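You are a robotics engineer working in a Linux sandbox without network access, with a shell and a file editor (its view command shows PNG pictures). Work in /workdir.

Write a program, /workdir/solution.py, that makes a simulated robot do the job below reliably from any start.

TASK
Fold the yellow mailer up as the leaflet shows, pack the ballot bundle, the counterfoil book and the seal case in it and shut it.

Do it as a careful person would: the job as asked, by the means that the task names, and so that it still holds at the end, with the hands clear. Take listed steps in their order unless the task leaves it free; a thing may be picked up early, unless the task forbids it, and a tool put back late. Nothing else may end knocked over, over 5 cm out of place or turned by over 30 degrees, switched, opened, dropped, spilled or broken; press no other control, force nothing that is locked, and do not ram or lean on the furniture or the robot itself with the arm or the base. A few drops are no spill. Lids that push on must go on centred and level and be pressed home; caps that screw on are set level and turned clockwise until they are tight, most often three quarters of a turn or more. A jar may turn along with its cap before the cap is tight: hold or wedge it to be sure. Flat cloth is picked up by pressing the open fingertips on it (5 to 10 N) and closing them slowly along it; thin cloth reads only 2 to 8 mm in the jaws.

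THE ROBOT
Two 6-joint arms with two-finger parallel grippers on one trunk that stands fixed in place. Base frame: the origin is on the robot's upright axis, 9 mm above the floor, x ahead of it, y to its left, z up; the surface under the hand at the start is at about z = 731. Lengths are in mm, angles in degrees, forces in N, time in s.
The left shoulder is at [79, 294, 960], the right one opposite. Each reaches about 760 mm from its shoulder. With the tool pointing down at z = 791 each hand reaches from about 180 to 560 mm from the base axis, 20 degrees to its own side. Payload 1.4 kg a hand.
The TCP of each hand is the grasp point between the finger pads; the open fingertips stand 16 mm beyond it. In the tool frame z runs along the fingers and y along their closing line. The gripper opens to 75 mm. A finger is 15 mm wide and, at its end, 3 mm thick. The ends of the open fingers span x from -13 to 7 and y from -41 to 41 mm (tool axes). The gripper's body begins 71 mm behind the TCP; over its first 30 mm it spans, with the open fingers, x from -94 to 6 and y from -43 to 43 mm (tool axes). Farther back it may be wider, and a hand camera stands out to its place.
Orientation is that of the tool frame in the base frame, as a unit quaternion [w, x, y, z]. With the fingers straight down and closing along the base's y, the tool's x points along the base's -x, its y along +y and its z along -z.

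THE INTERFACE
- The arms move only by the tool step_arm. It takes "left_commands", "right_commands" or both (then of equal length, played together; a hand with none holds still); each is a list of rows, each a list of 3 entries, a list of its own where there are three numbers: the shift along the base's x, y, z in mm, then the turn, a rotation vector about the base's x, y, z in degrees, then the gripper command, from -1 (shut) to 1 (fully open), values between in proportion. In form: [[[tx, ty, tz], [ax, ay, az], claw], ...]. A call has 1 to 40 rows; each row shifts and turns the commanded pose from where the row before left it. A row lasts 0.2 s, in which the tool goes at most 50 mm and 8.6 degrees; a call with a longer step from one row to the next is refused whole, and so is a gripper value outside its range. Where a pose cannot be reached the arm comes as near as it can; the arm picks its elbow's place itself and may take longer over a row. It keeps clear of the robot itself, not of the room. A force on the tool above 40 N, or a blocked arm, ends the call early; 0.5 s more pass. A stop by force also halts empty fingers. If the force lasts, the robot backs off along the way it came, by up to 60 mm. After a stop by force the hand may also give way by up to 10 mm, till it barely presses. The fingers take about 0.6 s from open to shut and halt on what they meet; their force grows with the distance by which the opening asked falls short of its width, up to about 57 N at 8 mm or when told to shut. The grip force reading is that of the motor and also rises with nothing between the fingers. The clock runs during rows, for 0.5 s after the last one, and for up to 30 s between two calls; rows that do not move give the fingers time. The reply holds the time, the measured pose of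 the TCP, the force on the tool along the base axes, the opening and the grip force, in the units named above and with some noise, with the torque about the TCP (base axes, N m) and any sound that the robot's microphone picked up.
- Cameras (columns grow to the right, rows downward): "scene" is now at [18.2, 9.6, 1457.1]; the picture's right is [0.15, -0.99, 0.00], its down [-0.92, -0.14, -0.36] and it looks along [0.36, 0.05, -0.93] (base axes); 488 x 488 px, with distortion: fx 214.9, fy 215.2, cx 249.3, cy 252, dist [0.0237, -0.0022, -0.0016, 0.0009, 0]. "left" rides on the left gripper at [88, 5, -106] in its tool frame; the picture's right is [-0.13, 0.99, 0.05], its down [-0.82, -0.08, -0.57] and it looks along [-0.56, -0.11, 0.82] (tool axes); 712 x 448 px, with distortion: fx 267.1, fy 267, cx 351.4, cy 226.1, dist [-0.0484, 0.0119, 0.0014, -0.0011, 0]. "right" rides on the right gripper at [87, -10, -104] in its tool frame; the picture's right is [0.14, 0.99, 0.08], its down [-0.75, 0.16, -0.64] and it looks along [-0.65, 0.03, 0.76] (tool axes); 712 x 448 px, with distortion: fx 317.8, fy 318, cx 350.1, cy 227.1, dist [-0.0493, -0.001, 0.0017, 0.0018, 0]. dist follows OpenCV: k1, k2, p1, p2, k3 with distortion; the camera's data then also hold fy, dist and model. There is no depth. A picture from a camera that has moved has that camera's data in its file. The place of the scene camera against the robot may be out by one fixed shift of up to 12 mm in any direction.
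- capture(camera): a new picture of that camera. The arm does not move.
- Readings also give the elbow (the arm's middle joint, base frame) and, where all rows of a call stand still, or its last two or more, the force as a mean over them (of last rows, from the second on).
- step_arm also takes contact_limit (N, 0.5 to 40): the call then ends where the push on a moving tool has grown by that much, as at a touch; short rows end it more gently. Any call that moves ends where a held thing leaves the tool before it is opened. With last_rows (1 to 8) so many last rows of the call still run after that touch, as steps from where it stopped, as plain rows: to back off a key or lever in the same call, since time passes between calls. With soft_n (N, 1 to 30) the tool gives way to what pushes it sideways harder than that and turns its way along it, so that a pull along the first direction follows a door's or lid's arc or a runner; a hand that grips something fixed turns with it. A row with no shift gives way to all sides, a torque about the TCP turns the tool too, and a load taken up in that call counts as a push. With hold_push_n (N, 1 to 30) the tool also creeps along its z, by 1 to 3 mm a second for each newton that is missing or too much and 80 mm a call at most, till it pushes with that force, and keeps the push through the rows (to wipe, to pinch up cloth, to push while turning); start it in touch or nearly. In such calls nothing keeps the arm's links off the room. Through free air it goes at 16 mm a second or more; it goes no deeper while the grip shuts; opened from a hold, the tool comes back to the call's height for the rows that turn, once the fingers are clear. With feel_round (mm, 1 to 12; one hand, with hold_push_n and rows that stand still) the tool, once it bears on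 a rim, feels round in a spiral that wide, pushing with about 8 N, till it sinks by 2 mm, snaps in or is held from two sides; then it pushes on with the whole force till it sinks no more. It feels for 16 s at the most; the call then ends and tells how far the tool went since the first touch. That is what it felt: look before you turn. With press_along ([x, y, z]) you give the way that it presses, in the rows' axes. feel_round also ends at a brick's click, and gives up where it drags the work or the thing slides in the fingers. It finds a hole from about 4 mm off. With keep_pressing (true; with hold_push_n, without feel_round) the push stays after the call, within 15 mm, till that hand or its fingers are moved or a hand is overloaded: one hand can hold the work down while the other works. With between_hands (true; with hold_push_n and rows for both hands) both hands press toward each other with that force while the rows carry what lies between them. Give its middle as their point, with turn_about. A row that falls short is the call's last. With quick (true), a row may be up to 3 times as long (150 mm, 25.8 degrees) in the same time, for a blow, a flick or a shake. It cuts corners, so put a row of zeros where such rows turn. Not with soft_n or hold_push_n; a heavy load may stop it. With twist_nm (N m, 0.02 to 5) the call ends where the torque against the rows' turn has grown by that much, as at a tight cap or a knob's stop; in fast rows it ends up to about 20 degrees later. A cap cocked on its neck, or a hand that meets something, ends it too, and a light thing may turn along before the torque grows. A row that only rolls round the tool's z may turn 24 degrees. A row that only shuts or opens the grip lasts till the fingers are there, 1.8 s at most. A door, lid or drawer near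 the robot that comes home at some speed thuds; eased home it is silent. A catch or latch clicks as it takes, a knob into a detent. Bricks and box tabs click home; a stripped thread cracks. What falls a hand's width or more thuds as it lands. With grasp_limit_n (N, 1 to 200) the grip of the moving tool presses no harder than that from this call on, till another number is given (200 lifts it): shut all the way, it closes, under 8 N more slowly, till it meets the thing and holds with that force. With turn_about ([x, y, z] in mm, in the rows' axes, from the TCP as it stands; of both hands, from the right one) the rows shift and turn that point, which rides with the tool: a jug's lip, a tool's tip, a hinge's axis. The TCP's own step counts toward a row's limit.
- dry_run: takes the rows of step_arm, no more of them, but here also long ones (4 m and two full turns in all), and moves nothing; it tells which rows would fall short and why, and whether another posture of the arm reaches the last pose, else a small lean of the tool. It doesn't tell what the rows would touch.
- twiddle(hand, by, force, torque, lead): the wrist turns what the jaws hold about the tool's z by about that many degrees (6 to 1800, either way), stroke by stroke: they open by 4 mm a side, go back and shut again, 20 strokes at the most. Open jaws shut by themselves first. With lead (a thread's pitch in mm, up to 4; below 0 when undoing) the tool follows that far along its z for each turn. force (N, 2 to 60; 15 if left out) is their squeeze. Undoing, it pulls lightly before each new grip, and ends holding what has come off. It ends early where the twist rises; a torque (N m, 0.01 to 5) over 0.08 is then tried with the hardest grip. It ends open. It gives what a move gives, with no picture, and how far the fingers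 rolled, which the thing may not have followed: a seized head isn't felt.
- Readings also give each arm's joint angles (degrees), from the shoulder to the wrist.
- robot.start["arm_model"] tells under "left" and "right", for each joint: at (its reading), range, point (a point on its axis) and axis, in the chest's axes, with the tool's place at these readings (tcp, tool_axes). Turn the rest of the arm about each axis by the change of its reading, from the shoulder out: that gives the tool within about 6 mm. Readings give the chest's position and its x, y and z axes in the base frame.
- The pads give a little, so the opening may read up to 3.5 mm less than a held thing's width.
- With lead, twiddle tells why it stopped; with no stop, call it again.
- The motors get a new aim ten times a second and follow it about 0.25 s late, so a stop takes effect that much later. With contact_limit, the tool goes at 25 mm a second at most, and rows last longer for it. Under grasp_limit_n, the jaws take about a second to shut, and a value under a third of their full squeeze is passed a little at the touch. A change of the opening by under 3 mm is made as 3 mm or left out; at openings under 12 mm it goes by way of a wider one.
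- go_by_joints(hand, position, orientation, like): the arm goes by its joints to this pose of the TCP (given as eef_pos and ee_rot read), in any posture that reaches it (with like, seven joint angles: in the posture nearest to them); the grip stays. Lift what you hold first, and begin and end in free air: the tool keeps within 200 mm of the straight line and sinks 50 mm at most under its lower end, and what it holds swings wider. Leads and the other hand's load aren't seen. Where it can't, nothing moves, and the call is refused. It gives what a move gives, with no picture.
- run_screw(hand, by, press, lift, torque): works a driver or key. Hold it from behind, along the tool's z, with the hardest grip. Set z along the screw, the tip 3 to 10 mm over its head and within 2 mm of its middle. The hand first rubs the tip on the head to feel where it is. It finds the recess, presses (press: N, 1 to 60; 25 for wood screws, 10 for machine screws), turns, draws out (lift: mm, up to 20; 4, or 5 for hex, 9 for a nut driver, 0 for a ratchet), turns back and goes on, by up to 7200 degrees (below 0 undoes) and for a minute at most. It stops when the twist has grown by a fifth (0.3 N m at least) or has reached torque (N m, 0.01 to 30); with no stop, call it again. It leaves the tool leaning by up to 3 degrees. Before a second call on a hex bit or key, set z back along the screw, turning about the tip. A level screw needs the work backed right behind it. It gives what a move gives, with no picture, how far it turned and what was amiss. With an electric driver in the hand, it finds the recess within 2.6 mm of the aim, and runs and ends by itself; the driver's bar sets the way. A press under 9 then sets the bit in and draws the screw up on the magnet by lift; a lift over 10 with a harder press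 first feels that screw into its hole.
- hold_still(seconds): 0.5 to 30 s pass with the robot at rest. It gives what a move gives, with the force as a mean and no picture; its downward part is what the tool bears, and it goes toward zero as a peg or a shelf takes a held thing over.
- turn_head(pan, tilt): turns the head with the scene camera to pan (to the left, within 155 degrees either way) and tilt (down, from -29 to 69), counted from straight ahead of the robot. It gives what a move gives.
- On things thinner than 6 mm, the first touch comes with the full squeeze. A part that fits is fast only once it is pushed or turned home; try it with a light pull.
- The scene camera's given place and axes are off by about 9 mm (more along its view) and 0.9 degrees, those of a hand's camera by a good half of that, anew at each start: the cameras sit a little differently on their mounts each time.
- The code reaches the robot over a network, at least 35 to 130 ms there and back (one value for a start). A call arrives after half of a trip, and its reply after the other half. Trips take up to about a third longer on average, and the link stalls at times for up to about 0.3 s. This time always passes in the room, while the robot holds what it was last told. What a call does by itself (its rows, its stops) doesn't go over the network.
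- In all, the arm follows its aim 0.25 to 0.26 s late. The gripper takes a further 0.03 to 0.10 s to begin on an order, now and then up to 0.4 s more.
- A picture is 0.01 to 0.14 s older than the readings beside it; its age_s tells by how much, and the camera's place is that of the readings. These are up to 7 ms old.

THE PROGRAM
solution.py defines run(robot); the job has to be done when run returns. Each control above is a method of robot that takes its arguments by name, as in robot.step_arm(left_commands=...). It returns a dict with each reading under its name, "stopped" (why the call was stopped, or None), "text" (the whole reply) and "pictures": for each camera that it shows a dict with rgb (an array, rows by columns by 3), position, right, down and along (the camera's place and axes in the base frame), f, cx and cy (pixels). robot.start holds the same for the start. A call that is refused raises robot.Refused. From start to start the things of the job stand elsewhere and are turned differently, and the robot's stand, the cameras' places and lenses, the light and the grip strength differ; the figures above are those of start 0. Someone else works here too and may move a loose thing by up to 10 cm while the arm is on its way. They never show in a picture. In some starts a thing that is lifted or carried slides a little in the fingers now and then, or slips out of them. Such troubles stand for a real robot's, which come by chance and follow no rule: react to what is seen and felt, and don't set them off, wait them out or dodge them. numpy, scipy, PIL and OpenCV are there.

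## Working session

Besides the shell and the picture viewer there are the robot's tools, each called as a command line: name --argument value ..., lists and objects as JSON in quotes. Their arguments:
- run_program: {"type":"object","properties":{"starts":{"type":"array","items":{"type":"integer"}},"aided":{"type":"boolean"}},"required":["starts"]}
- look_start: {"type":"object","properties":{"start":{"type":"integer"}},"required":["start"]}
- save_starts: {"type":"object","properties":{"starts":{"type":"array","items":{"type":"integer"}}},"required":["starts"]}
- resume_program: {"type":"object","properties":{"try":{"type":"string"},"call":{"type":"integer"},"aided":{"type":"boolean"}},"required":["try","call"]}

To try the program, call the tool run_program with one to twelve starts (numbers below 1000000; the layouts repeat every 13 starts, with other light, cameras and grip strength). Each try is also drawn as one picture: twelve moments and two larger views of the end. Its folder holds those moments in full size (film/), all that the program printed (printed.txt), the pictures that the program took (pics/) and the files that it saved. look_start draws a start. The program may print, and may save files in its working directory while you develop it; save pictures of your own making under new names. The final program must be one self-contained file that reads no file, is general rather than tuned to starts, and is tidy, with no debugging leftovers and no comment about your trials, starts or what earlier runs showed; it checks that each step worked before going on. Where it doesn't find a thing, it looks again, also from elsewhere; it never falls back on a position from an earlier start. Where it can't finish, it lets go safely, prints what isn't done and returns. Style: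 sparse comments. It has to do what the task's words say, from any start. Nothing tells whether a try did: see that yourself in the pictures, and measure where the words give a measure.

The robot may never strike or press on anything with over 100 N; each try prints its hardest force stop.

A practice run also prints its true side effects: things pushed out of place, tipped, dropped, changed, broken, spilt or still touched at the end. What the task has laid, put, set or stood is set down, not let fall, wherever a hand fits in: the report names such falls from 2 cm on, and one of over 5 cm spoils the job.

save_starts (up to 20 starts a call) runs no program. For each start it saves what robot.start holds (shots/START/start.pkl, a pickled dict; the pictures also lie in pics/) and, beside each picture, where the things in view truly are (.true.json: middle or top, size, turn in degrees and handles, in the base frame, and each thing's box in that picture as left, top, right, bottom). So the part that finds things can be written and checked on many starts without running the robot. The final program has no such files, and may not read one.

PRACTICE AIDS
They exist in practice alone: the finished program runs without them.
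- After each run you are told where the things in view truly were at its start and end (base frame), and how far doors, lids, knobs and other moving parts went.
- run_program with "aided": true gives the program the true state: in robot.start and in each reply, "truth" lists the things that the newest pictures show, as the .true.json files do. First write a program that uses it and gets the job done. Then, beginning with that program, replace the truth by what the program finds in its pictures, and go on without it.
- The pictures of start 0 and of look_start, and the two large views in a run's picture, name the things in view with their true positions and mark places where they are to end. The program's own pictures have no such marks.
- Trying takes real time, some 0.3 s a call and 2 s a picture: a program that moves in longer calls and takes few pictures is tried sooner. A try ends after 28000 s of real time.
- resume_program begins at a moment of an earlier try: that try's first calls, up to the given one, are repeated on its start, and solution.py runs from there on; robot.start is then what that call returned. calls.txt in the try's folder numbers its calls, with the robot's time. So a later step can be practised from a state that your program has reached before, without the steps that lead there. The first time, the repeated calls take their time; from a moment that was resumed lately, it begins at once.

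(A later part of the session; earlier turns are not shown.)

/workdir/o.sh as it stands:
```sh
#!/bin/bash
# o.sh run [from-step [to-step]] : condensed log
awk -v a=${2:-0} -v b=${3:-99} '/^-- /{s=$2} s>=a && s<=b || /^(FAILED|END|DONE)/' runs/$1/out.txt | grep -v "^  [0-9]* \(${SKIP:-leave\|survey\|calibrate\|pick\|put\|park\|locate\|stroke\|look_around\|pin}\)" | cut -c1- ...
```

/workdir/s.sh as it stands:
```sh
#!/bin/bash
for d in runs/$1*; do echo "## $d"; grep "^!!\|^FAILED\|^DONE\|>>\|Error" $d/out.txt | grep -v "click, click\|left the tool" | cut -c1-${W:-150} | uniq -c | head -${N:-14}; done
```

run_program --starts '[87,89,90,91,92,93,96,100]' --aided true

```text
start 87: the program ran to its end; ended at 1010 s after 520 calls; force stops 0; side effects: none; picture: runs/095_start87/film.png
truly, at the start (base frame, mm): yellow mailer middle [422.0, -108.0, 747.0], turned 27.0 degrees; ballot bundle middle [462.0, 487.0, 754.0], turned -72.0 degrees; yellow mailer inside top [420.0, -105.0, 749.0], turned 27.0 degrees; counterfoil book middle [482.0, -340.0, 754.0], turned -23.0 degrees; seal case middle [609.0, 348.0, 754.0], turned -116.0 degrees; yellow mailer left back ear middle [255.0, -77.0, 747.0], turned to 0.0 degrees (shut 90.0, open 0.0); yellow mailer left outer wall middle [292.0, -173.0, 747.0], turned to -0.0 degrees (shut 90.0, open 0.0); yellow mailer left wall top middle [256.0, -191.0, 747.0], turned to 0.0 degrees (shut 90.0, open 0.0); yellow mailer left inner wall middle [221.0, -208.0, 747.0], turned to 0.0 degrees (shut 90.0, open 0.0); yellow mailer left lid wing middle [219.0, 20.0, 747.0], turned to 0.0 degrees (shut 90.0, open 0.0); yellow mailer back wall middle [376.0, -16.0, 747.0], turned to -0.0 degrees (shut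 90.0, open 0.0); yellow mailer lid middle [330.0, 75.0, 747.0], turned to -0.0 degrees (shut 90.0, open 0.0); yellow mailer left front ear middle [346.0, -259.0, 747.0], turned to -0.0 degrees (shut 90.0, open 0.0); yellow mailer front wall middle [468.0, -200.0, 747.0], turned to 0.0 degrees (shut 90.0, open 0.0); yellow mailer tuck flap middle [287.0, 162.0, 747.0], turned to -0.0 degrees (shut 90.0, open 0.0); yellow mailer right back ear middle [497.0, 43.0, 747.0], turned to 0.0 degrees (shut 90.0, open 0.0)
truly, at the end (base frame, mm): yellow mailer middle [424.0, 1.0, 747.0], turned -88.0 degrees; yellow mailer left wall top middle [419.0, 106.0, 820.0], turned to 84.6 degrees (shut 90.0, open 0.0); yellow mailer left front ear middle [383.0, 104.0, 783.0], turned to 89.6 degrees (shut 90.0, open 0.0); yellow mailer right wall top middle [428.0, -104.0, 820.0], turned to 89.8 degrees (shut 90.0, open 0.0); yellow mailer left outer wall middle [419.0, 109.0, 784.0], turned to 89.7 degrees (shut 90.0, open 0.0); yellow mailer right front ear middle [392.0, -106.0, 783.0], turned to 89.6 degrees (shut 90.0, open 0.0); yellow mailer left inner wall middle [419.0, 102.0, 785.0], turned to 94.9 degrees (shut 90.0, open 0.0); yellow mailer right outer wall middle [428.0, -107.0, 784.0], turned to 89.6 degrees (shut 90.0, open 0.0); yellow mailer right inner wall middle [428.0, -100.0, 784.0], turned to 89.7 degrees (shut 90.0, open 0.0); yellow mailer right lid wing middle [428.0, -95.0, 790.0], turned to 92.7 degrees (shut 90.0, open 0.0); yellow mailer lid middle [424.0, 1.0, 818.0], turned to 91.0 degrees (shut 90.0, open 0.0); yellow mailer front wall middle [357.0, -2.0, 783.0], turned to 89.3 degrees (shut 90.0, open 0.0); yellow mailer tuck flap middle [360.0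, -2.0, 782.0], turned to 88.7 degrees (shut 90.0, open 0.0); leaflet middle [782.0, -374.0, 878.0], turned -96.0 degrees
truly, parts that move: yellow mailer left back ear turns from 90 (shut) to 0 (open) degrees: 0 at the start, -29.2 to 154.8 on the way, 89.6 at the end; yellow mailer left outer wall turns from 90 (shut) to 0 (open) degrees: -0 at the start, -0 to 90.4 on the way, 89.7 at the end; yellow mailer left wall top turns from 90 (shut) to 0 (open) degrees: 0 at the start, -0.1 to 86.1 on the way, 84.6 at the end; yellow mailer left inner wall turns from 90 (shut) to 0 (open) degrees: 0 at the start, 0 to 110.3 on the way, 94.9 at the end; yellow mailer left lid wing turns from 90 (shut) to 0 (open) degrees: 0 at the start, 0 to 169.1 on the way, 94.8 at the end; yellow mailer back wall turns from 90 (shut) to 0 (open) degrees: -0 at the start, -1 to 149.2 on the way, 91 at the end; yellow mailer lid turns from 90 (shut) to 0 (open) degrees: -0 at the start, -16.4 to 91 on the way, 91 at the end; yellow mailer left front ear turns from 90 (shut) to 0 (open) degrees: -0 at the start, -72.5 to 171.7 on the way, 89.6 at the end

start 89: the program ran to its end; ended at 327 s after 216 calls; force stops 0; side effects: none; picture: runs/095_start89/film.png
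truly, at the start (base frame, mm): yellow mailer middle [418.0, 143.0, 747.0], turned -169.0 degrees; ballot bundle middle [547.0, 353.0, 754.0], turned -20.0 degrees; yellow mailer inside top [419.0, 139.0, 749.0], turned -169.0 degrees; counterfoil book middle [367.0, -268.0, 754.0], turned -141.0 degrees; seal case middle [372.0, 339.0, 754.0], turned 107.0 degrees; yellow mailer right lid wing middle [335.0, -82.0, 747.0], turned to 0.0 degrees (shut 90.0, open 0.0); yellow mailer right back ear middle [305.0, 18.0, 747.0], turned to 0.0 degrees (shut 90.0, open 0.0); yellow mailer right wall top middle [237.0, 108.0, 747.0], turned to 0.0 degrees (shut 90.0, open 0.0); yellow mailer right outer wall middle [276.0, 115.0, 747.0], turned to -0.0 degrees (shut 90.0, open 0.0); yellow mailer right inner wall middle [198.0, 100.0, 747.0], turned to 0.0 degrees (shut 90.0, open 0.0); yellow mailer right front ear middle [266.0, 217.0, 747.0], turned to -0.0 degrees (shut 90.0, open 0.0); yellow mailer lid middle [457.0, -57.0, 747.0], turned to 0.0 degrees (shut 90.0, open 0.0); yellow mailer back wall middle [438.0, 42.0, 747.0], turned to -0.0 degrees (shut 90.0, open 0.0); yellow mailer front wall middle [398.0, 244.0, 747.0], turned to 0.0 degrees (shut 90.0, open 0.0); yellow mailer tuck flap middle [476.0, -153.0, 747.0], turned to -0.0 degrees (shut 90.0, open 0.0); yellow mailer left lid wing middle [580.0, -34.0, 747.0], turned to 0.0 degrees (shut 90.0, open 0.0)
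truly, at the end (base frame, mm): yellow mailer middle [367.0, 4.0, 747.0], turned -93.0 degrees; ballot bundle middle [550.0, 367.0, 754.0], turned 6.0 degrees; yellow mailer inside top [371.0, 4.0, 749.0], turned -93.0 degrees; counterfoil book middle [367.0, -344.0, 754.0], turned 171.0 degrees; seal case middle [344.0, 442.0, 754.0], turned -153.0 degrees; yellow mailer right inner wall middle [354.0, -219.0, 747.0], turned to 0.1 degrees (shut 90.0, open 0.0); yellow mailer left inner wall middle [380.0, 228.0, 747.0], turned to 0.1 degrees (shut 90.0, open 0.0); yellow mailer right wall top middle [357.0, -180.0, 747.0], turned to -0.1 degrees (shut 90.0, open 0.0); yellow mailer left wall top middle [378.0, 189.0, 747.0], turned to -0.1 degrees (shut 90.0, open 0.0); yellow mailer left front ear middle [274.0, 145.0, 747.0], turned to -0.0 degrees (shut 90.0, open 0.0); yellow mailer left outer wall middle [376.0, 149.0, 747.0], turned to 0.0 degrees (shut 90.0, open 0.0); yellow mailer right outer wall middle [359.0, -140.0, 747.0], turned to 0.0 degrees (shut 90.0, open 0.0); yellow mailer right front ear middle [258.0, -125.0, 747.0], turned to 0.0 degrees (shut 90.0, open 0.0); yellow mailer right back ear middle [461.0, -136.0, 747.0], turned to 0.0 degrees (shut 90.0, open 0.0); yellow mailer left back ear middle [477.0, 133.0, 747.0], turned to 0.0 degrees (shut 90.0, open 0.0); yellow mailer front wall middle [265.0, 10.0, 747.0], turned to 0.0 degrees (shut 90.0, open 0.0)
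truly, parts that move: yellow mailer right lid wing turns from 90 (shut) to 0 (open) degrees: 0 at the start, 0 to 0.1 on the way, 0.1 at the end; yellow mailer right back ear turns from 90 (shut) to 0 (open) degrees: 0 at the start, 0 to 0.1 on the way, 0 at the end; yellow mailer right wall top turns from 90 (shut) to 0 (open) degrees: 0 at the start, -0.1 to 0 on the way, -0.1 at the end; yellow mailer right outer wall turns from 90 (shut) to 0 (open) degrees: -0 at the start, -0 to -0 on the way, 0 at the end; yellow mailer right inner wall turns from 90 (shut) to 0 (open) degrees: 0 at the start, 0 to 0.1 on the way, 0.1 at the end; yellow mailer right front ear turns from 90 (shut) to 0 (open) degrees: -0 at the start, -0 to -0 on the way, 0 at the end; yellow mailer lid turns from 90 (shut) to 0 (open) degrees: 0 at the start, 0 to 0 on the way, 0 at the end; yellow mailer back wall turns from 90 (shut) to 0 (open) degrees: -0 at the start, -0 to -0 on the way, -0 at the end

start 90: the program ran to its end; ended at 967 s after 520 calls; force stops 0; side effects: none; picture: runs/095_start90/film.png
truly, at the start (base frame, mm): yellow mailer middle [477.0, 59.0, 751.0], turned -179.0 degrees; ballot bundle middle [525.0, -356.0, 757.0], turned -140.0 degrees; yellow mailer inside top [477.0, 55.0, 752.0], turned -179.0 degrees; counterfoil book middle [527.0, 286.0, 757.0], turned 53.0 degrees; seal case middle [451.0, 454.0, 757.0], turned -140.0 degrees; yellow mailer right back ear middle [343.0, -44.0, 751.0], turned to 0.0 degrees (shut 90.0, open 0.0); yellow mailer right inner wall middle [253.0, 57.0, 751.0], turned to 0.0 degrees (shut 90.0, open 0.0); yellow mailer right wall top middle [292.0, 57.0, 751.0], turned to 0.0 degrees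 (shut 90.0, open 0.0); yellow mailer right outer wall middle [332.0, 58.0, 751.0], turned to -0.0 degrees (shut 90.0, open 0.0); yellow mailer right lid wing middle [355.0, -147.0, 751.0], turned to 0.0 degrees (shut 90.0, open 0.0); yellow mailer right front ear middle [341.0, 160.0, 751.0], turned to -0.0 degrees (shut 90.0, open 0.0); yellow mailer back wall middle [478.0, -44.0, 751.0], turned to -0.0 degrees (shut 90.0, open 0.0); yellow mailer front wall middle [476.0, 162.0, 751.0], turned to 0.0 degrees (shut 90.0, open 0.0); yellow mailer lid middle [479.0, -145.0, 751.0], turned to 0.0 degrees (shut 90.0, open 0.0); yellow mailer tuck flap middle [481.0, -243.0, 751.0], turned to -0.0 degrees (shut 90.0, open 0.0); yellow mailer left front ear middle [611.0, 163.0, 751.0], turned to -0.0 degrees (shut 90.0, open 0.0)
truly, at the end (base frame, mm): yellow mailer middle [408.0, -3.0, 751.0], turned -85.0 degrees; yellow mailer right wall top middle [417.0, -108.0, 824.0], turned to 89.4 degrees (shut 90.0, open 0.0); yellow mailer left wall top middle [399.0, 102.0, 824.0], turned to 88.8 degrees (shut 90.0, open 0.0); yellow mailer right front ear middle [381.0, -111.0, 786.0], turned to 89.6 degrees (shut 90.0, open 0.0); yellow mailer left front ear middle [362.0, 99.0, 786.0], turned to 89.6 degrees (shut 90.0, open 0.0); yellow mailer right outer wall middle [417.0, -111.0, 788.0], turned to 89.6 degrees (shut 90.0, open 0.0); yellow mailer left outer wall middle [399.0, 105.0, 788.0], turned to 89.6 degrees (shut 90.0, open 0.0); yellow mailer right inner wall middle [417.0, -104.0, 788.0], turned to 90.1 degrees (shut 90.0, open 0.0); yellow mailer left inner wall middle [399.0, 98.0, 788.0], turned to 90.7 degrees (shut 90.0, open 0.0); yellow mailer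 right lid wing middle [417.0, -97.0, 794.0], turned to 94.4 degrees (shut 90.0, open 0.0); yellow mailer left lid wing middle [400.0, 92.0, 794.0], turned to 93.2 degrees (shut 90.0, open 0.0); yellow mailer front wall middle [341.0, -9.0, 787.0], turned to 89.3 degrees (shut 90.0, open 0.0); yellow mailer tuck flap middle [344.0, -8.0, 786.0], turned to 88.7 degrees (shut 90.0, open 0.0); yellow mailer lid middle [408.0, -3.0, 822.0], turned to 91.0 degrees (shut 90.0, open 0.0); yellow mailer back wall middle [474.0, 3.0, 788.0], turned to 91.0 degrees (shut 90.0, open 0.0)
truly, parts that move: yellow mailer right back ear turns from 90 (shut) to 0 (open) degrees: 0 at the start, -31.4 to 162.2 on the way, 89.6 at the end; yellow mailer right inner wall turns from 90 (shut) to 0 (open) degrees: 0 at the start, 0 to 109.9 on the way, 90.1 at the end; yellow mailer right wall top turns from 90 (shut) to 0 (open) degrees: 0 at the start, -0.3 to 95.6 on the way, 89.4 at the end; yellow mailer right outer wall turns from 90 (shut) to 0 (open) degrees: -0 at the start, -0 to 90.3 on the way, 89.6 at the end; yellow mailer right lid wing turns from 90 (shut) to 0 (open) degrees: 0 at the start, 0 to 169.3 on the way, 94.4 at the end; yellow mailer right front ear turns from 90 (shut) to 0 (open) degrees: -0 at the start, -72.8 to 172 on the way, 89.6 at the end; yellow mailer back wall turns from 90 (shut) to 0 (open) degrees: -0 at the start, -0.8 to 150 on the way, 91 at the end; yellow mailer front wall turns from 90 (shut) to 0 (open) degrees: 0 at the start, -0.1 to 159.9 on the way, 89.3 at the end

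start 91: the program ran to its end; ended at 893 s after 443 calls; force stops 0; side effects: none; picture: runs/095_start91/film.png
truly, at the start (base frame, mm): yellow mailer middle [376.0, -18.0, 750.0], turned -98.0 degrees; ballot bundle middle [529.0, 333.0, 757.0], turned 98.0 degrees; yellow mailer inside top [380.0, -18.0, 752.0], turned -98.0 degrees; counterfoil book middle [549.0, -268.0, 757.0], turned 46.0 degrees; seal case middle [283.0, 393.0, 757.0], turned 85.0 degrees; yellow mailer left inner wall middle [406.0, 205.0, 750.0], turned to 0.0 degrees (shut 90.0, open 0.0); yellow mailer left front ear middle [294.0, 130.0, 750.0], turned to -0.0 degrees (shut 90.0, open 0.0); yellow mailer left wall top middle [401.0, 166.0, 750.0], turned to 0.0 degrees (shut 90.0, open 0.0); yellow mailer right front ear middle [258.0, -138.0, 750.0], turned to -0.0 degrees (shut 90.0, open 0.0); yellow mailer left outer wall middle [396.0, 126.0, 750.0], turned to 0.0 degrees (shut 90.0, open 0.0); yellow mailer front wall middle [275.0, -4.0, 750.0], turned to 0.0 degrees (shut 90.0, open 0.0); yellow mailer right outer wall middle [357.0, -161.0, 750.0], turned to -0.0 degrees (shut 90.0, open 0.0); yellow mailer right wall top middle [352.0, -201.0, 750.0], turned to 0.0 degrees (shut 90.0, open 0.0); yellow mailer right inner wall middle [347.0, -240.0, 750.0], turned to 0.0 degrees (shut 90.0, open 0.0); yellow mailer left back ear middle [495.0, 103.0, 750.0], turned to 0.0 degrees (shut 90.0, open 0.0); yellow mailer right back ear middle [459.0, -165.0, 750.0], turned to -0.0 degrees (shut 90.0, open 0.0)
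truly, at the end (base frame, mm): yellow mailer middle [406.0, -2.0, 750.0], turned -86.0 degrees; yellow mailer left wall top middle [398.0, 103.0, 823.0], turned to 89.6 degrees (shut 90.0, open 0.0); yellow mailer right wall top middle [414.0, -107.0, 823.0], turned to 90.5 degrees (shut 90.0, open 0.0); yellow mailer right front ear middle [378.0, -109.0, 786.0], turned to 89.6 degrees (shut 90.0, open 0.0); yellow mailer left front ear middle [362.0, 100.0, 786.0], turned to 89.6 degrees (shut 90.0, open 0.0); yellow mailer left outer wall middle [398.0, 107.0, 787.0], turned to 89.6 degrees (shut 90.0, open 0.0); yellow mailer right outer wall middle [415.0, -110.0, 787.0], turned to 89.6 degrees (shut 90.0, open 0.0); yellow mailer left inner wall middle [399.0, 99.0, 787.0], turned to 89.9 degrees (shut 90.0, open 0.0); yellow mailer right inner wall middle [414.0, -103.0, 787.0], turned to 89.0 degrees (shut 90.0, open 0.0); yellow mailer left lid wing middle [400.0, 94.0, 794.0], turned to 93.1 degrees (shut 90.0, open 0.0); yellow mailer right lid wing middle [414.0, -97.0, 794.0], turned to 92.7 degrees (shut 90.0, open 0.0); yellow mailer front wall middle [340.0, -7.0, 787.0], turned to 89.3 degrees (shut 90.0, open 0.0); yellow mailer tuck flap middle [343.0, -6.0, 786.0], turned to 88.7 degrees (shut 90.0, open 0.0); yellow mailer lid middle [407.0, -2.0, 821.0], turned to 91.0 degrees (shut 90.0, open 0.0); leaflet middle [750.0, -361.0, 882.0], turned -90.0 degrees
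truly, parts that move: yellow mailer left inner wall turns from 90 (shut) to 0 (open) degrees: 0 at the start, 0 to 109.7 on the way, 89.9 at the end; yellow mailer left front ear turns from 90 (shut) to 0 (open) degrees: -0 at the start, -74.9 to 172 on the way, 89.6 at the end; yellow mailer left wall top turns from 90 (shut) to 0 (open) degrees: 0 at the start, -0.1 to 91.4 on the way, 89.6 at the end; yellow mailer right front ear turns from 90 (shut) to 0 (open) degrees: -0 at the start, -74.9 to 172 on the way, 89.6 at the end; yellow mailer left outer wall turns from 90 (shut) to 0 (open) degrees: 0 at the start, 0 to 90.4 on the way, 89.6 at the end; yellow mailer front wall turns from 90 (shut) to 0 (open) degrees: 0 at the start, 0 to 160.5 on the way, 89.3 at the end; yellow mailer right outer wall turns from 90 (shut) to 0 (open) degrees: -0 at the start, -0 to 90.3 on the way, 89.6 at the end; yellow mailer right wall top turns from 90 (shut) to 0 (open) degrees: 0 at the start, -0.3 to 96.2 on the way, 90.5 at the end

start 92: the program ran to its end; ended at 894 s after 460 calls; force stops 0; side effects: none; picture: runs/095_start92/film.png
truly, at the start (base frame, mm): yellow mailer middle [393.0, -127.0, 732.0], turned -87.0 degrees; ballot bundle middle [598.0, 215.0, 739.0], turned 31.0 degrees; yellow mailer inside top [397.0, -127.0, 734.0], turned -87.0 degrees; counterfoil book middle [619.0, 84.0, 739.0], turned -165.0 degrees; seal case middle [498.0, -422.0, 739.0], turned -43.0 degrees; yellow mailer left inner wall middle [383.0, 97.0, 732.0], turned to 0.0 degrees (shut 90.0, open 0.0); yellow mailer left wall top middle [384.0, 58.0, 732.0], turned to 0.0 degrees (shut 90.0, open 0.0); yellow mailer left front ear middle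 [285.0, 3.0, 732.0], turned to -0.0 degrees (shut 90.0, open 0.0); yellow mailer left outer wall middle [386.0, 18.0, 732.0], turned to 0.0 degrees (shut 90.0, open 0.0); yellow mailer right front ear middle [298.0, -267.0, 732.0], turned to -0.0 degrees (shut 90.0, open 0.0); yellow mailer right outer wall middle [400.0, -272.0, 732.0], turned to -0.0 degrees (shut 90.0, open 0.0); yellow mailer front wall middle [290.0, -132.0, 732.0], turned to 0.0 degrees (shut 90.0, open 0.0); yellow mailer left back ear middle [488.0, 13.0, 732.0], turned to 0.0 degrees (shut 90.0, open 0.0); yellow mailer right wall top middle [402.0, -312.0, 732.0], turned to 0.0 degrees (shut 90.0, open 0.0); yellow mailer right inner wall middle [404.0, -351.0, 732.0], turned to 0.0 degrees (shut 90.0, open 0.0); yellow mailer right back ear middle [501.0, -257.0, 732.0], turned to 0.0 degrees (shut 90.0, open 0.0)
truly, at the end (base frame, mm): yellow mailer middle [429.0, 4.0, 732.0], turned -87.0 degrees; yellow mailer left wall top middle [425.0, 110.0, 806.0], turned to 88.7 degrees (shut 90.0, open 0.0); yellow mailer left front ear middle [388.0, 108.0, 768.0], turned to 89.6 degrees (shut 90.0, open 0.0); yellow mailer right wall top middle [434.0, -101.0, 805.0], turned to 90.4 degrees (shut 90.0, open 0.0); yellow mailer left outer wall middle [425.0, 113.0, 769.0], turned to 89.6 degrees (shut 90.0, open 0.0); yellow mailer right front ear middle [397.0, -102.0, 768.0], turned to 89.6 degrees (shut 90.0, open 0.0); yellow mailer left inner wall middle [425.0, 106.0, 770.0], turned to 90.7 degrees (shut 90.0, open 0.0); yellow mailer left lid wing middle [426.0, 100.0, 776.0], turned to 93.5 degrees (shut 90.0, open 0.0); yellow mailer right outer wall middle [434.0, -104.0, 769.0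], turned to 89.6 degrees (shut 90.0, open 0.0); yellow mailer right inner wall middle [434.0, -97.0, 769.0], turned to 89.1 degrees (shut 90.0, open 0.0); yellow mailer right lid wing middle [434.0, -90.0, 776.0], turned to 95.9 degrees (shut 90.0, open 0.0); yellow mailer lid middle [430.0, 4.0, 803.0], turned to 91.2 degrees (shut 90.0, open 0.0); yellow mailer front wall middle [363.0, 1.0, 769.0], turned to 89.3 degrees (shut 90.0, open 0.0); yellow mailer tuck flap middle [366.0, 2.0, 768.0], turned to 88.5 degrees (shut 90.0, open 0.0)
truly, parts that move: yellow mailer left inner wall turns from 90 (shut) to 0 (open) degrees: 0 at the start, 0 to 110.6 on the way, 90.7 at the end; yellow mailer left wall top turns from 90 (shut) to 0 (open) degrees: 0 at the start, -0.1 to 90.5 on the way, 88.7 at the end; yellow mailer left front ear turns from 90 (shut) to 0 (open) degrees: -0 at the start, -70.3 to 172 on the way, 89.6 at the end; yellow mailer left outer wall turns from 90 (shut) to 0 (open) degrees: 0 at the start, 0 to 90.4 on the way, 89.6 at the end; yellow mailer right front ear turns from 90 (shut) to 0 (open) degrees: -0 at the start, -70.3 to 172 on the way, 89.6 at the end; yellow mailer right outer wall turns from 90 (shut) to 0 (open) degrees: -0 at the start, -0 to 90.3 on the way, 89.6 at the end; yellow mailer front wall turns from 90 (shut) to 0 (open) degrees: 0 at the start, 0 to 159.1 on the way, 89.3 at the end; yellow mailer left back ear turns from 90 (shut) to 0 (open) degrees: 0 at the start, -30 to 154.8 on the way, 89.6 at the end

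start 93: the program ran to its end; ended at 984 s after 491 calls; force stops 0; side effects: none; picture: runs/095_start93/film.png
truly, at the start (base frame, mm): yellow mailer middle [405.0, 147.0, 735.0], turned -83.0 degrees; ballot bundle middle [606.0, 421.0, 741.0], turned 79.0 degrees; yellow mailer inside top [409.0, 148.0, 736.0], turned -83.0 degrees; counterfoil book middle [472.0, -287.0, 741.0], turned -18.0 degrees; seal case middle [417.0, 557.0, 741.0], turned -45.0 degrees; yellow mailer left front ear middle [288.0, 270.0, 735.0], turned to -0.0 degrees (shut 90.0, open 0.0); yellow mailer right front ear middle [319.0, 2.0, 735.0], turned to -0.0 degrees (shut 90.0, open 0.0); yellow mailer left wall top middle [384.0, 331.0, 735.0], turned to 0.0 degrees (shut 90.0, open 0.0); yellow mailer left outer wall middle [388.0, 291.0, 735.0], turned to 0.0 degrees (shut 90.0, open 0.0); yellow mailer left inner wall middle [379.0, 370.0, 735.0], turned to 0.0 degrees (shut 90.0, open 0.0); yellow mailer front wall middle [303.0, 136.0, 735.0], turned to 0.0 degrees (shut 90.0, open 0.0); yellow mailer right outer wall middle [422.0, 3.0, 735.0], turned to -0.0 degrees (shut 90.0, open 0.0); yellow mailer right wall top middle [426.0, -36.0, 735.0], turned to 0.0 degrees (shut 90.0, open 0.0); yellow mailer right inner wall middle [431.0, -75.0, 735.0], turned to 0.0 degrees (shut 90.0, open 0.0); yellow mailer left back ear middle [490.0, 293.0, 735.0], turned to 0.0 degrees (shut 90.0, open 0.0); yellow mailer right back ear middle [521.0, 25.0, 735.0], turned to 0.0 degrees (shut 90.0, open 0.0)
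truly, at the end (base frame, mm): yellow mailer middle [403.0, -5.0, 735.0], turned -85.0 degrees; yellow mailer left wall top middle [393.0, 100.0, 808.0], turned to 85.4 degrees (shut 90.0, open 0.0); yellow mailer right wall top middle [413.0, -109.0, 808.0], turned to 90.5 degrees (shut 90.0, open 0.0); yellow mailer right front ear middle [376.0, -113.0, 771.0], turned to 89.6 degrees (shut 90.0, open 0.0); yellow mailer left front ear middle [356.0, 96.0, 771.0], turned to 89.6 degrees (shut 90.0, open 0.0); yellow mailer left outer wall middle [393.0, 103.0, 772.0], turned to 89.6 degrees (shut 90.0, open 0.0); yellow mailer right outer wall middle [413.0, -113.0, 772.0], turned to 89.6 degrees (shut 90.0, open 0.0); yellow mailer left inner wall middle [393.0, 96.0, 773.0], turned to 94.0 degrees (shut 90.0, open 0.0); yellow mailer right inner wall middle [412.0, -106.0, 772.0], turned to 89.0 degrees (shut 90.0, open 0.0); yellow mailer right lid wing middle [412.0, -100.0, 778.0], turned to 92.9 degrees (shut 90.0, open 0.0); yellow mailer left lid wing middle [395.0, 90.0, 778.0], turned to 93.0 degrees (shut 90.0, open 0.0); yellow mailer front wall middle [336.0, -11.0, 771.0], turned to 89.3 degrees (shut 90.0, open 0.0); yellow mailer tuck flap middle [339.0, -11.0, 770.0], turned to 88.7 degrees (shut 90.0, open 0.0); yellow mailer lid middle [403.0, -5.0, 806.0], turned to 91.0 degrees (shut 90.0, open 0.0); yellow mailer back wall middle [468.0, 1.0, 772.0], turned to 91.0 degrees (shut 90.0, open 0.0)
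truly, parts that move: yellow mailer left front ear turns from 90 (shut) to 0 (open) degrees: -0 at the start, -73.9 to 171.9 on the way, 89.6 at the end; yellow mailer right front ear turns from 90 (shut) to 0 (open) degrees: -0 at the start, -73.9 to 172 on the way, 89.6 at the end; yellow mailer left wall top turns from 90 (shut) to 0 (open) degrees: 0 at the start, -0.1 to 91.4 on the way, 85.4 at the end; yellow mailer left outer wall turns from 90 (shut) to 0 (open) degrees: 0 at the start, 0 to 90.4 on the way, 89.6 at the end; yellow mailer left inner wall turns from 90 (shut) to 0 (open) degrees: 0 at the start, 0 to 108.6 on the way, 94 at the end; yellow mailer front wall turns from 90 (shut) to 0 (open) degrees: 0 at the start, 0 to 160.2 on the way, 89.3 at the end; yellow mailer right outer wall turns from 90 (shut) to 0 (open) degrees: -0 at the start, -0 to 90.4 on the way, 89.6 at the end; yellow mailer right wall top turns from 90 (shut) to 0 (open) degrees: 0 at the start, -0.3 to 91.6 on the way, 90.5 at the end

start 96: the program ran to its end; ended at 742 s after 412 calls; force stops 0; side effects: none; picture: runs/095_start96/film.png
truly, at the start (base frame, mm): yellow mailer middle [403.0, -46.0, 747.0], turned -87.0 degrees; ballot bundle middle [501.0, 243.0, 754.0], turned -57.0 degrees; yellow mailer inside top [407.0, -45.0, 749.0], turned -87.0 degrees; counterfoil book middle [681.0, 256.0, 754.0], turned 109.0 degrees; seal case middle [340.0, -484.0, 754.0], turned 71.0 degrees; yellow mailer front wall middle [300.0, -51.0, 747.0], turned to 0.0 degrees (shut 90.0, open 0.0); yellow mailer right front ear middle [308.0, -186.0, 747.0], turned to -0.0 degrees (shut 90.0, open 0.0); yellow mailer right outer wall middle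 [410.0, -190.0, 747.0], turned to 0.0 degrees (shut 90.0, open 0.0); yellow mailer right wall top middle [412.0, -230.0, 747.0], turned to 0.0 degrees (shut 90.0, open 0.0); yellow mailer left front ear middle [295.0, 84.0, 747.0], turned to -0.0 degrees (shut 90.0, open 0.0); yellow mailer right inner wall middle [414.0, -269.0, 747.0], turned to 0.0 degrees (shut 90.0, open 0.0); yellow mailer left inner wall middle [392.0, 178.0, 747.0], turned to 0.0 degrees (shut 90.0, open 0.0); yellow mailer left outer wall middle [396.0, 99.0, 747.0], turned to 0.0 degrees (shut 90.0, open 0.0); yellow mailer right back ear middle [511.0, -175.0, 747.0], turned to 0.0 degrees (shut 90.0, open 0.0); yellow mailer back wall middle [506.0, -40.0, 747.0], turned to -0.0 degrees (shut 90.0, open 0.0); yellow mailer left wall top middle [394.0, 139.0, 747.0], turned to 0.0 degrees (shut 90.0, open 0.0)
truly, at the end (base frame, mm): yellow mailer middle [419.0, 10.0, 747.0], turned -89.0 degrees; ballot bundle middle [540.0, 440.0, 754.0], turned 17.0 degrees; yellow mailer inside top [423.0, 11.0, 749.0], turned -89.0 degrees; counterfoil book middle [589.0, 369.0, 754.0], turned -172.0 degrees; seal case middle [340.0, -484.0, 754.0], turned 71.0 degrees; yellow mailer left wall top middle [416.0, 116.0, 820.0], turned to 89.9 degrees (shut 90.0, open 0.0); yellow mailer left lid wing middle [472.0, 134.0, 886.0], turned to 26.0 degrees (shut 90.0, open 0.0); yellow mailer left front ear middle [379.0, 115.0, 783.0], turned to 89.6 degrees (shut 90.0, open 0.0); yellow mailer right wall top middle [421.0, -95.0, 820.0], turned to 89.6 degrees (shut 90.0, open 0.0); yellow mailer left outer wall middle [416.0, 119.0, 784.0], turned to 89.6 degrees (shut 90.0, open 0.0); yellow mailer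 right front ear middle [384.0, -96.0, 783.0], turned to 89.6 degrees (shut 90.0, open 0.0); yellow mailer left inner wall middle [416.0, 112.0, 784.0], turned to 89.6 degrees (shut 90.0, open 0.0); yellow mailer right lid wing middle [490.0, -112.0, 886.0], turned to 1.4 degrees (shut 90.0, open 0.0); yellow mailer right outer wall middle [421.0, -98.0, 784.0], turned to 89.6 degrees (shut 90.0, open 0.0); yellow mailer right inner wall middle [421.0, -91.0, 784.0], turned to 89.9 degrees (shut 90.0, open 0.0); yellow mailer left back ear middle [453.0, 116.0, 783.0], turned to 89.6 degrees (shut 90.0, open 0.0)
truly, parts that move: yellow mailer front wall turns from 90 (shut) to 0 (open) degrees: 0 at the start, 0 to 160 on the way, 88.9 at the end; yellow mailer right front ear turns from 90 (shut) to 0 (open) degrees: -0 at the start, -73.3 to 172 on the way, 89.6 at the end; yellow mailer right outer wall turns from 90 (shut) to 0 (open) degrees: 0 at the start, 0 to 90.3 on the way, 89.6 at the end; yellow mailer right wall top turns from 90 (shut) to 0 (open) degrees: 0 at the start, -0.3 to 94.7 on the way, 89.6 at the end; yellow mailer left front ear turns from 90 (shut) to 0 (open) degrees: -0 at the start, -73.3 to 170.7 on the way, 89.6 at the end; yellow mailer right inner wall turns from 90 (shut) to 0 (open) degrees: 0 at the start, 0 to 109.5 on the way, 89.9 at the end; yellow mailer left inner wall turns from 90 (shut) to 0 (open) degrees: 0 at the start, 0 to 110.2 on the way, 89.6 at the end; yellow mailer left outer wall turns from 90 (shut) to 0 (open) degrees: 0 at the start, 0 to 90.4 on the way, 89.6 at the end

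start 100: the program ran to its end; ended at 1082 s after 584 calls; force stops 0; side effects: none; picture: runs/095_start100/film.png
truly, at the start (base frame, mm): yellow mailer middle [422.0, -108.0, 735.0], turned 27.0 degrees; ballot bundle middle [462.0, 487.0, 741.0], turned -72.0 degrees; yellow mailer inside top [420.0, -105.0, 736.0], turned 27.0 degrees; counterfoil book middle [482.0, -340.0, 741.0], turned -23.0 degrees; seal case middle [609.0, 348.0, 741.0], turned -116.0 degrees; yellow mailer left outer wall middle [292.0, -173.0, 735.0], turned to -0.0 degrees (shut 90.0, open 0.0); yellow mailer left back ear middle [255.0, -78.0, 735.0], turned to 0.0 degrees (shut 90.0, open 0.0); yellow mailer tuck flap middle [287.0, 162.0, 735.0], turned to -0.0 degrees (shut 90.0, open 0.0); yellow mailer right lid wing middle [442.0, 131.0, 735.0], turned to 0.0 degrees (shut 90.0, open 0.0); yellow mailer left wall top middle [256.0, -191.0, 735.0], turned to 0.0 degrees (shut 90.0, open 0.0); yellow mailer lid middle [330.0, 75.0, 735.0], turned to -0.0 degrees (shut 90.0, open 0.0); yellow mailer back wall middle [376.0, -16.0, 735.0], turned to -0.0 degrees (shut 90.0, open 0.0); yellow mailer left inner wall middle [221.0, -208.0, 735.0], turned to 0.0 degrees (shut 90.0, open 0.0); yellow mailer left front ear middle [346.0, -259.0, 735.0], turned to -0.0 degrees (shut 90.0, open 0.0); yellow mailer left lid wing middle [219.0, 20.0, 735.0], turned to 0.0 degrees (shut 90.0, open 0.0); yellow mailer front wall middle [468.0, -200.0, 735.0], turned to 0.0 degrees (shut 90.0, open 0.0)
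truly, at the end (base frame, mm): yellow mailer middle [415.0, -7.0, 735.0], turned -86.0 degrees; yellow mailer left wall top middle [409.0, 98.0, 808.0], turned to 85.9 degrees (shut 90.0, open 0.0); yellow mailer right wall top middle [422.0, -112.0, 808.0], turned to 90.7 degrees (shut 90.0, open 0.0); yellow mailer left front ear middle [372.0, 95.0, 770.0], turned to 89.6 degrees (shut 90.0, open 0.0); yellow mailer right outer wall middle [422.0, -115.0, 772.0], turned to 89.6 degrees (shut 90.0, open 0.0); yellow mailer left outer wall middle [408.0, 101.0, 772.0], turned to 89.6 degrees (shut 90.0, open 0.0); yellow mailer right inner wall middle [422.0, -108.0, 772.0], turned to 88.8 degrees (shut 90.0, open 0.0); yellow mailer left inner wall middle [409.0, 94.0, 772.0], turned to 93.5 degrees (shut 90.0, open 0.0); yellow mailer right lid wing middle [422.0, -102.0, 778.0], turned to 92.9 degrees (shut 90.0, open 0.0); yellow mailer left lid wing middle [410.0, 88.0, 778.0], turned to 92.7 degrees (shut 90.0, open 0.0); yellow mailer front wall middle [348.0, -11.0, 771.0], turned to 89.3 degrees (shut 90.0, open 0.0); yellow mailer lid middle [415.0, -7.0, 805.0], turned to 91.0 degrees (shut 90.0, open 0.0); yellow mailer tuck flap middle [351.0, -11.0, 770.0], turned to 88.7 degrees (shut 90.0, open 0.0); leaflet middle [782.0, -374.0, 866.0], turned -96.0 degrees
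truly, parts that move: yellow mailer left outer wall turns from 90 (shut) to 0 (open) degrees: -0 at the start, -0 to 90.4 on the way, 89.6 at the end; yellow mailer left back ear turns from 90 (shut) to 0 (open) degrees: 0 at the start, -29.6 to 159.3 on the way, 89.6 at the end; yellow mailer tuck flap turns from 90 (shut) to 0 (open) degrees: -0 at the start, -0.1 to 139.3 on the way, 88.7 at the end; yellow mailer right lid wing turns from 90 (shut) to 0 (open) degrees: 0 at the start, 0 to 169.4 on the way, 92.9 at the end; yellow mailer left wall top turns from 90 (shut) to 0 (open) degrees: 0 at the start, -0.2 to 87.3 on the way, 85.9 at the end; yellow mailer lid turns from 90 (shut) to 0 (open) degrees: -0 at the start, -15.9 to 91 on the way, 91 at the end; yellow mailer back wall turns from 90 (shut) to 0 (open) degrees: -0 at the start, -0.9 to 149.5 on the way, 91 at the end; yellow mailer left inner wall turns from 90 (shut) to 0 (open) degrees: 0 at the start, 0 to 112.7 on the way, 93.5 at the end
```

```bash
cd /workdir && ./s.sh 095
```

```text
## runs/095_start100
      1 !! put the seal case aside: the seal case is not in the hand
      2 !! put the counterfoil book aside: the counterfoil book is not in the hand
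      1 DONE
## runs/095_start87
      1 DONE
## runs/095_start89
      1 FAILED 4 lift a wing could not fold the left wing
## runs/095_start90
      1 DONE
## runs/095_start91
      1 DONE
## runs/095_start92
      1 DONE
## runs/095_start93
      1 !! latch the right wall: the tabs do not click
      1 !! pack the ballot bundle: the ballot bundle is not in the hand
      1 DONE
## runs/095_start96
      1 !! put the ballot bundle aside: the ballot bundle is not in the hand
      3 !! pack the ballot bundle: the ballot bundle is not under the hand
      1 FAILED 13 pack the ballot bundle could not pack the ballot bundle
```

```bash
cd /workdir && ./o.sh 095_start89 3 4 | head -120
```

```text
-- 3 check the hands against the cameras
 * 162 see 0.98 [368 5 -3] box[-1 3 -1]
gauge [2 1 1] [  0.1   0.   -0.2  -3.4   0.6  -1.1   0.3  -2.   12.2   0.2  -0.2  -0.4 -13.2   1.    1.4] [-0.1 -0.2  0.3  0.5 -0.7  0.9  0.7  2.7  2.   0.1 -0.5 -0.5  5.
== 3 call 163 t=237
-- 4 lift a wing
 * 168 see 0.99 [369 5 -4] box[-1 0 0]
  169 lift_wing l[210 162 10]e[2 -1 1]F[2 -1 0]g18 box[-1 0 0] 
  170 lift_wing l[210 161 -5]e[1 -1 13]F[-2 1 4]g21 box[-1 0 0] 
  172 lift_wing l[210 151 8]e[-2 -45 11]F[-6 2 1]g21 box[-1 0 0] 
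  174 lift_wing l[210 124 60]e[-11 -35 -5]F[1 -1 0]g21 box[-1 0 0] 
 * 180 see 0.98 [369 6 -3] box[0 0 1] lw=0/nan
 * 186 see 0.98 [370 6 -3] box[-1 -1 1]
  187 lift_wing l[210 162 10]e[1 1 1]F[-1 1 0]g20 box[-1 -1 1] 
  188 lift_wing l[210 161 -5]e[-1 2 12]F[-5 1 4]g20 box[-1 -1 1] 
  190 lift_wing l[210 151 7]e[-5 -45 8]F[1 0 -1]g20 box[-1 -1 1] 
  192 lift_wing l[210 124 59]e[-11 -35 -5]F[-1 1 0]g20 box[-1 -1 1] 
 * 198 see 0.98 [369 6 -3] box[0 -1 1] lw=0/nan
 * 204 see 0.99 [370 6 -3] box[-1 -1 1]
  205 lift_wing l[210 162 10]e[3 1 2]F[3 -1 -1]g20 box[-1 -1 1] 
  206 lift_wing l[210 161 -5]e[1 1 12]F[0 1 4]g20 box[-1 -1 1] 
  208 lift_wing l[210 151 7]e[-5 -43 13]F[0 1 -1]g20 box[-1 -1 1] 
  210 lift_wing l[210 124 60]e[-11 -36 -4]F[-4 1 0]g20 box[-1 -1 1] 
 * 216 see 0.98 [369 6 -3] box[0 -1 1] lw=0/nan
FAILED 4 lift a wing could not fold the left wing
END  wall 351
```

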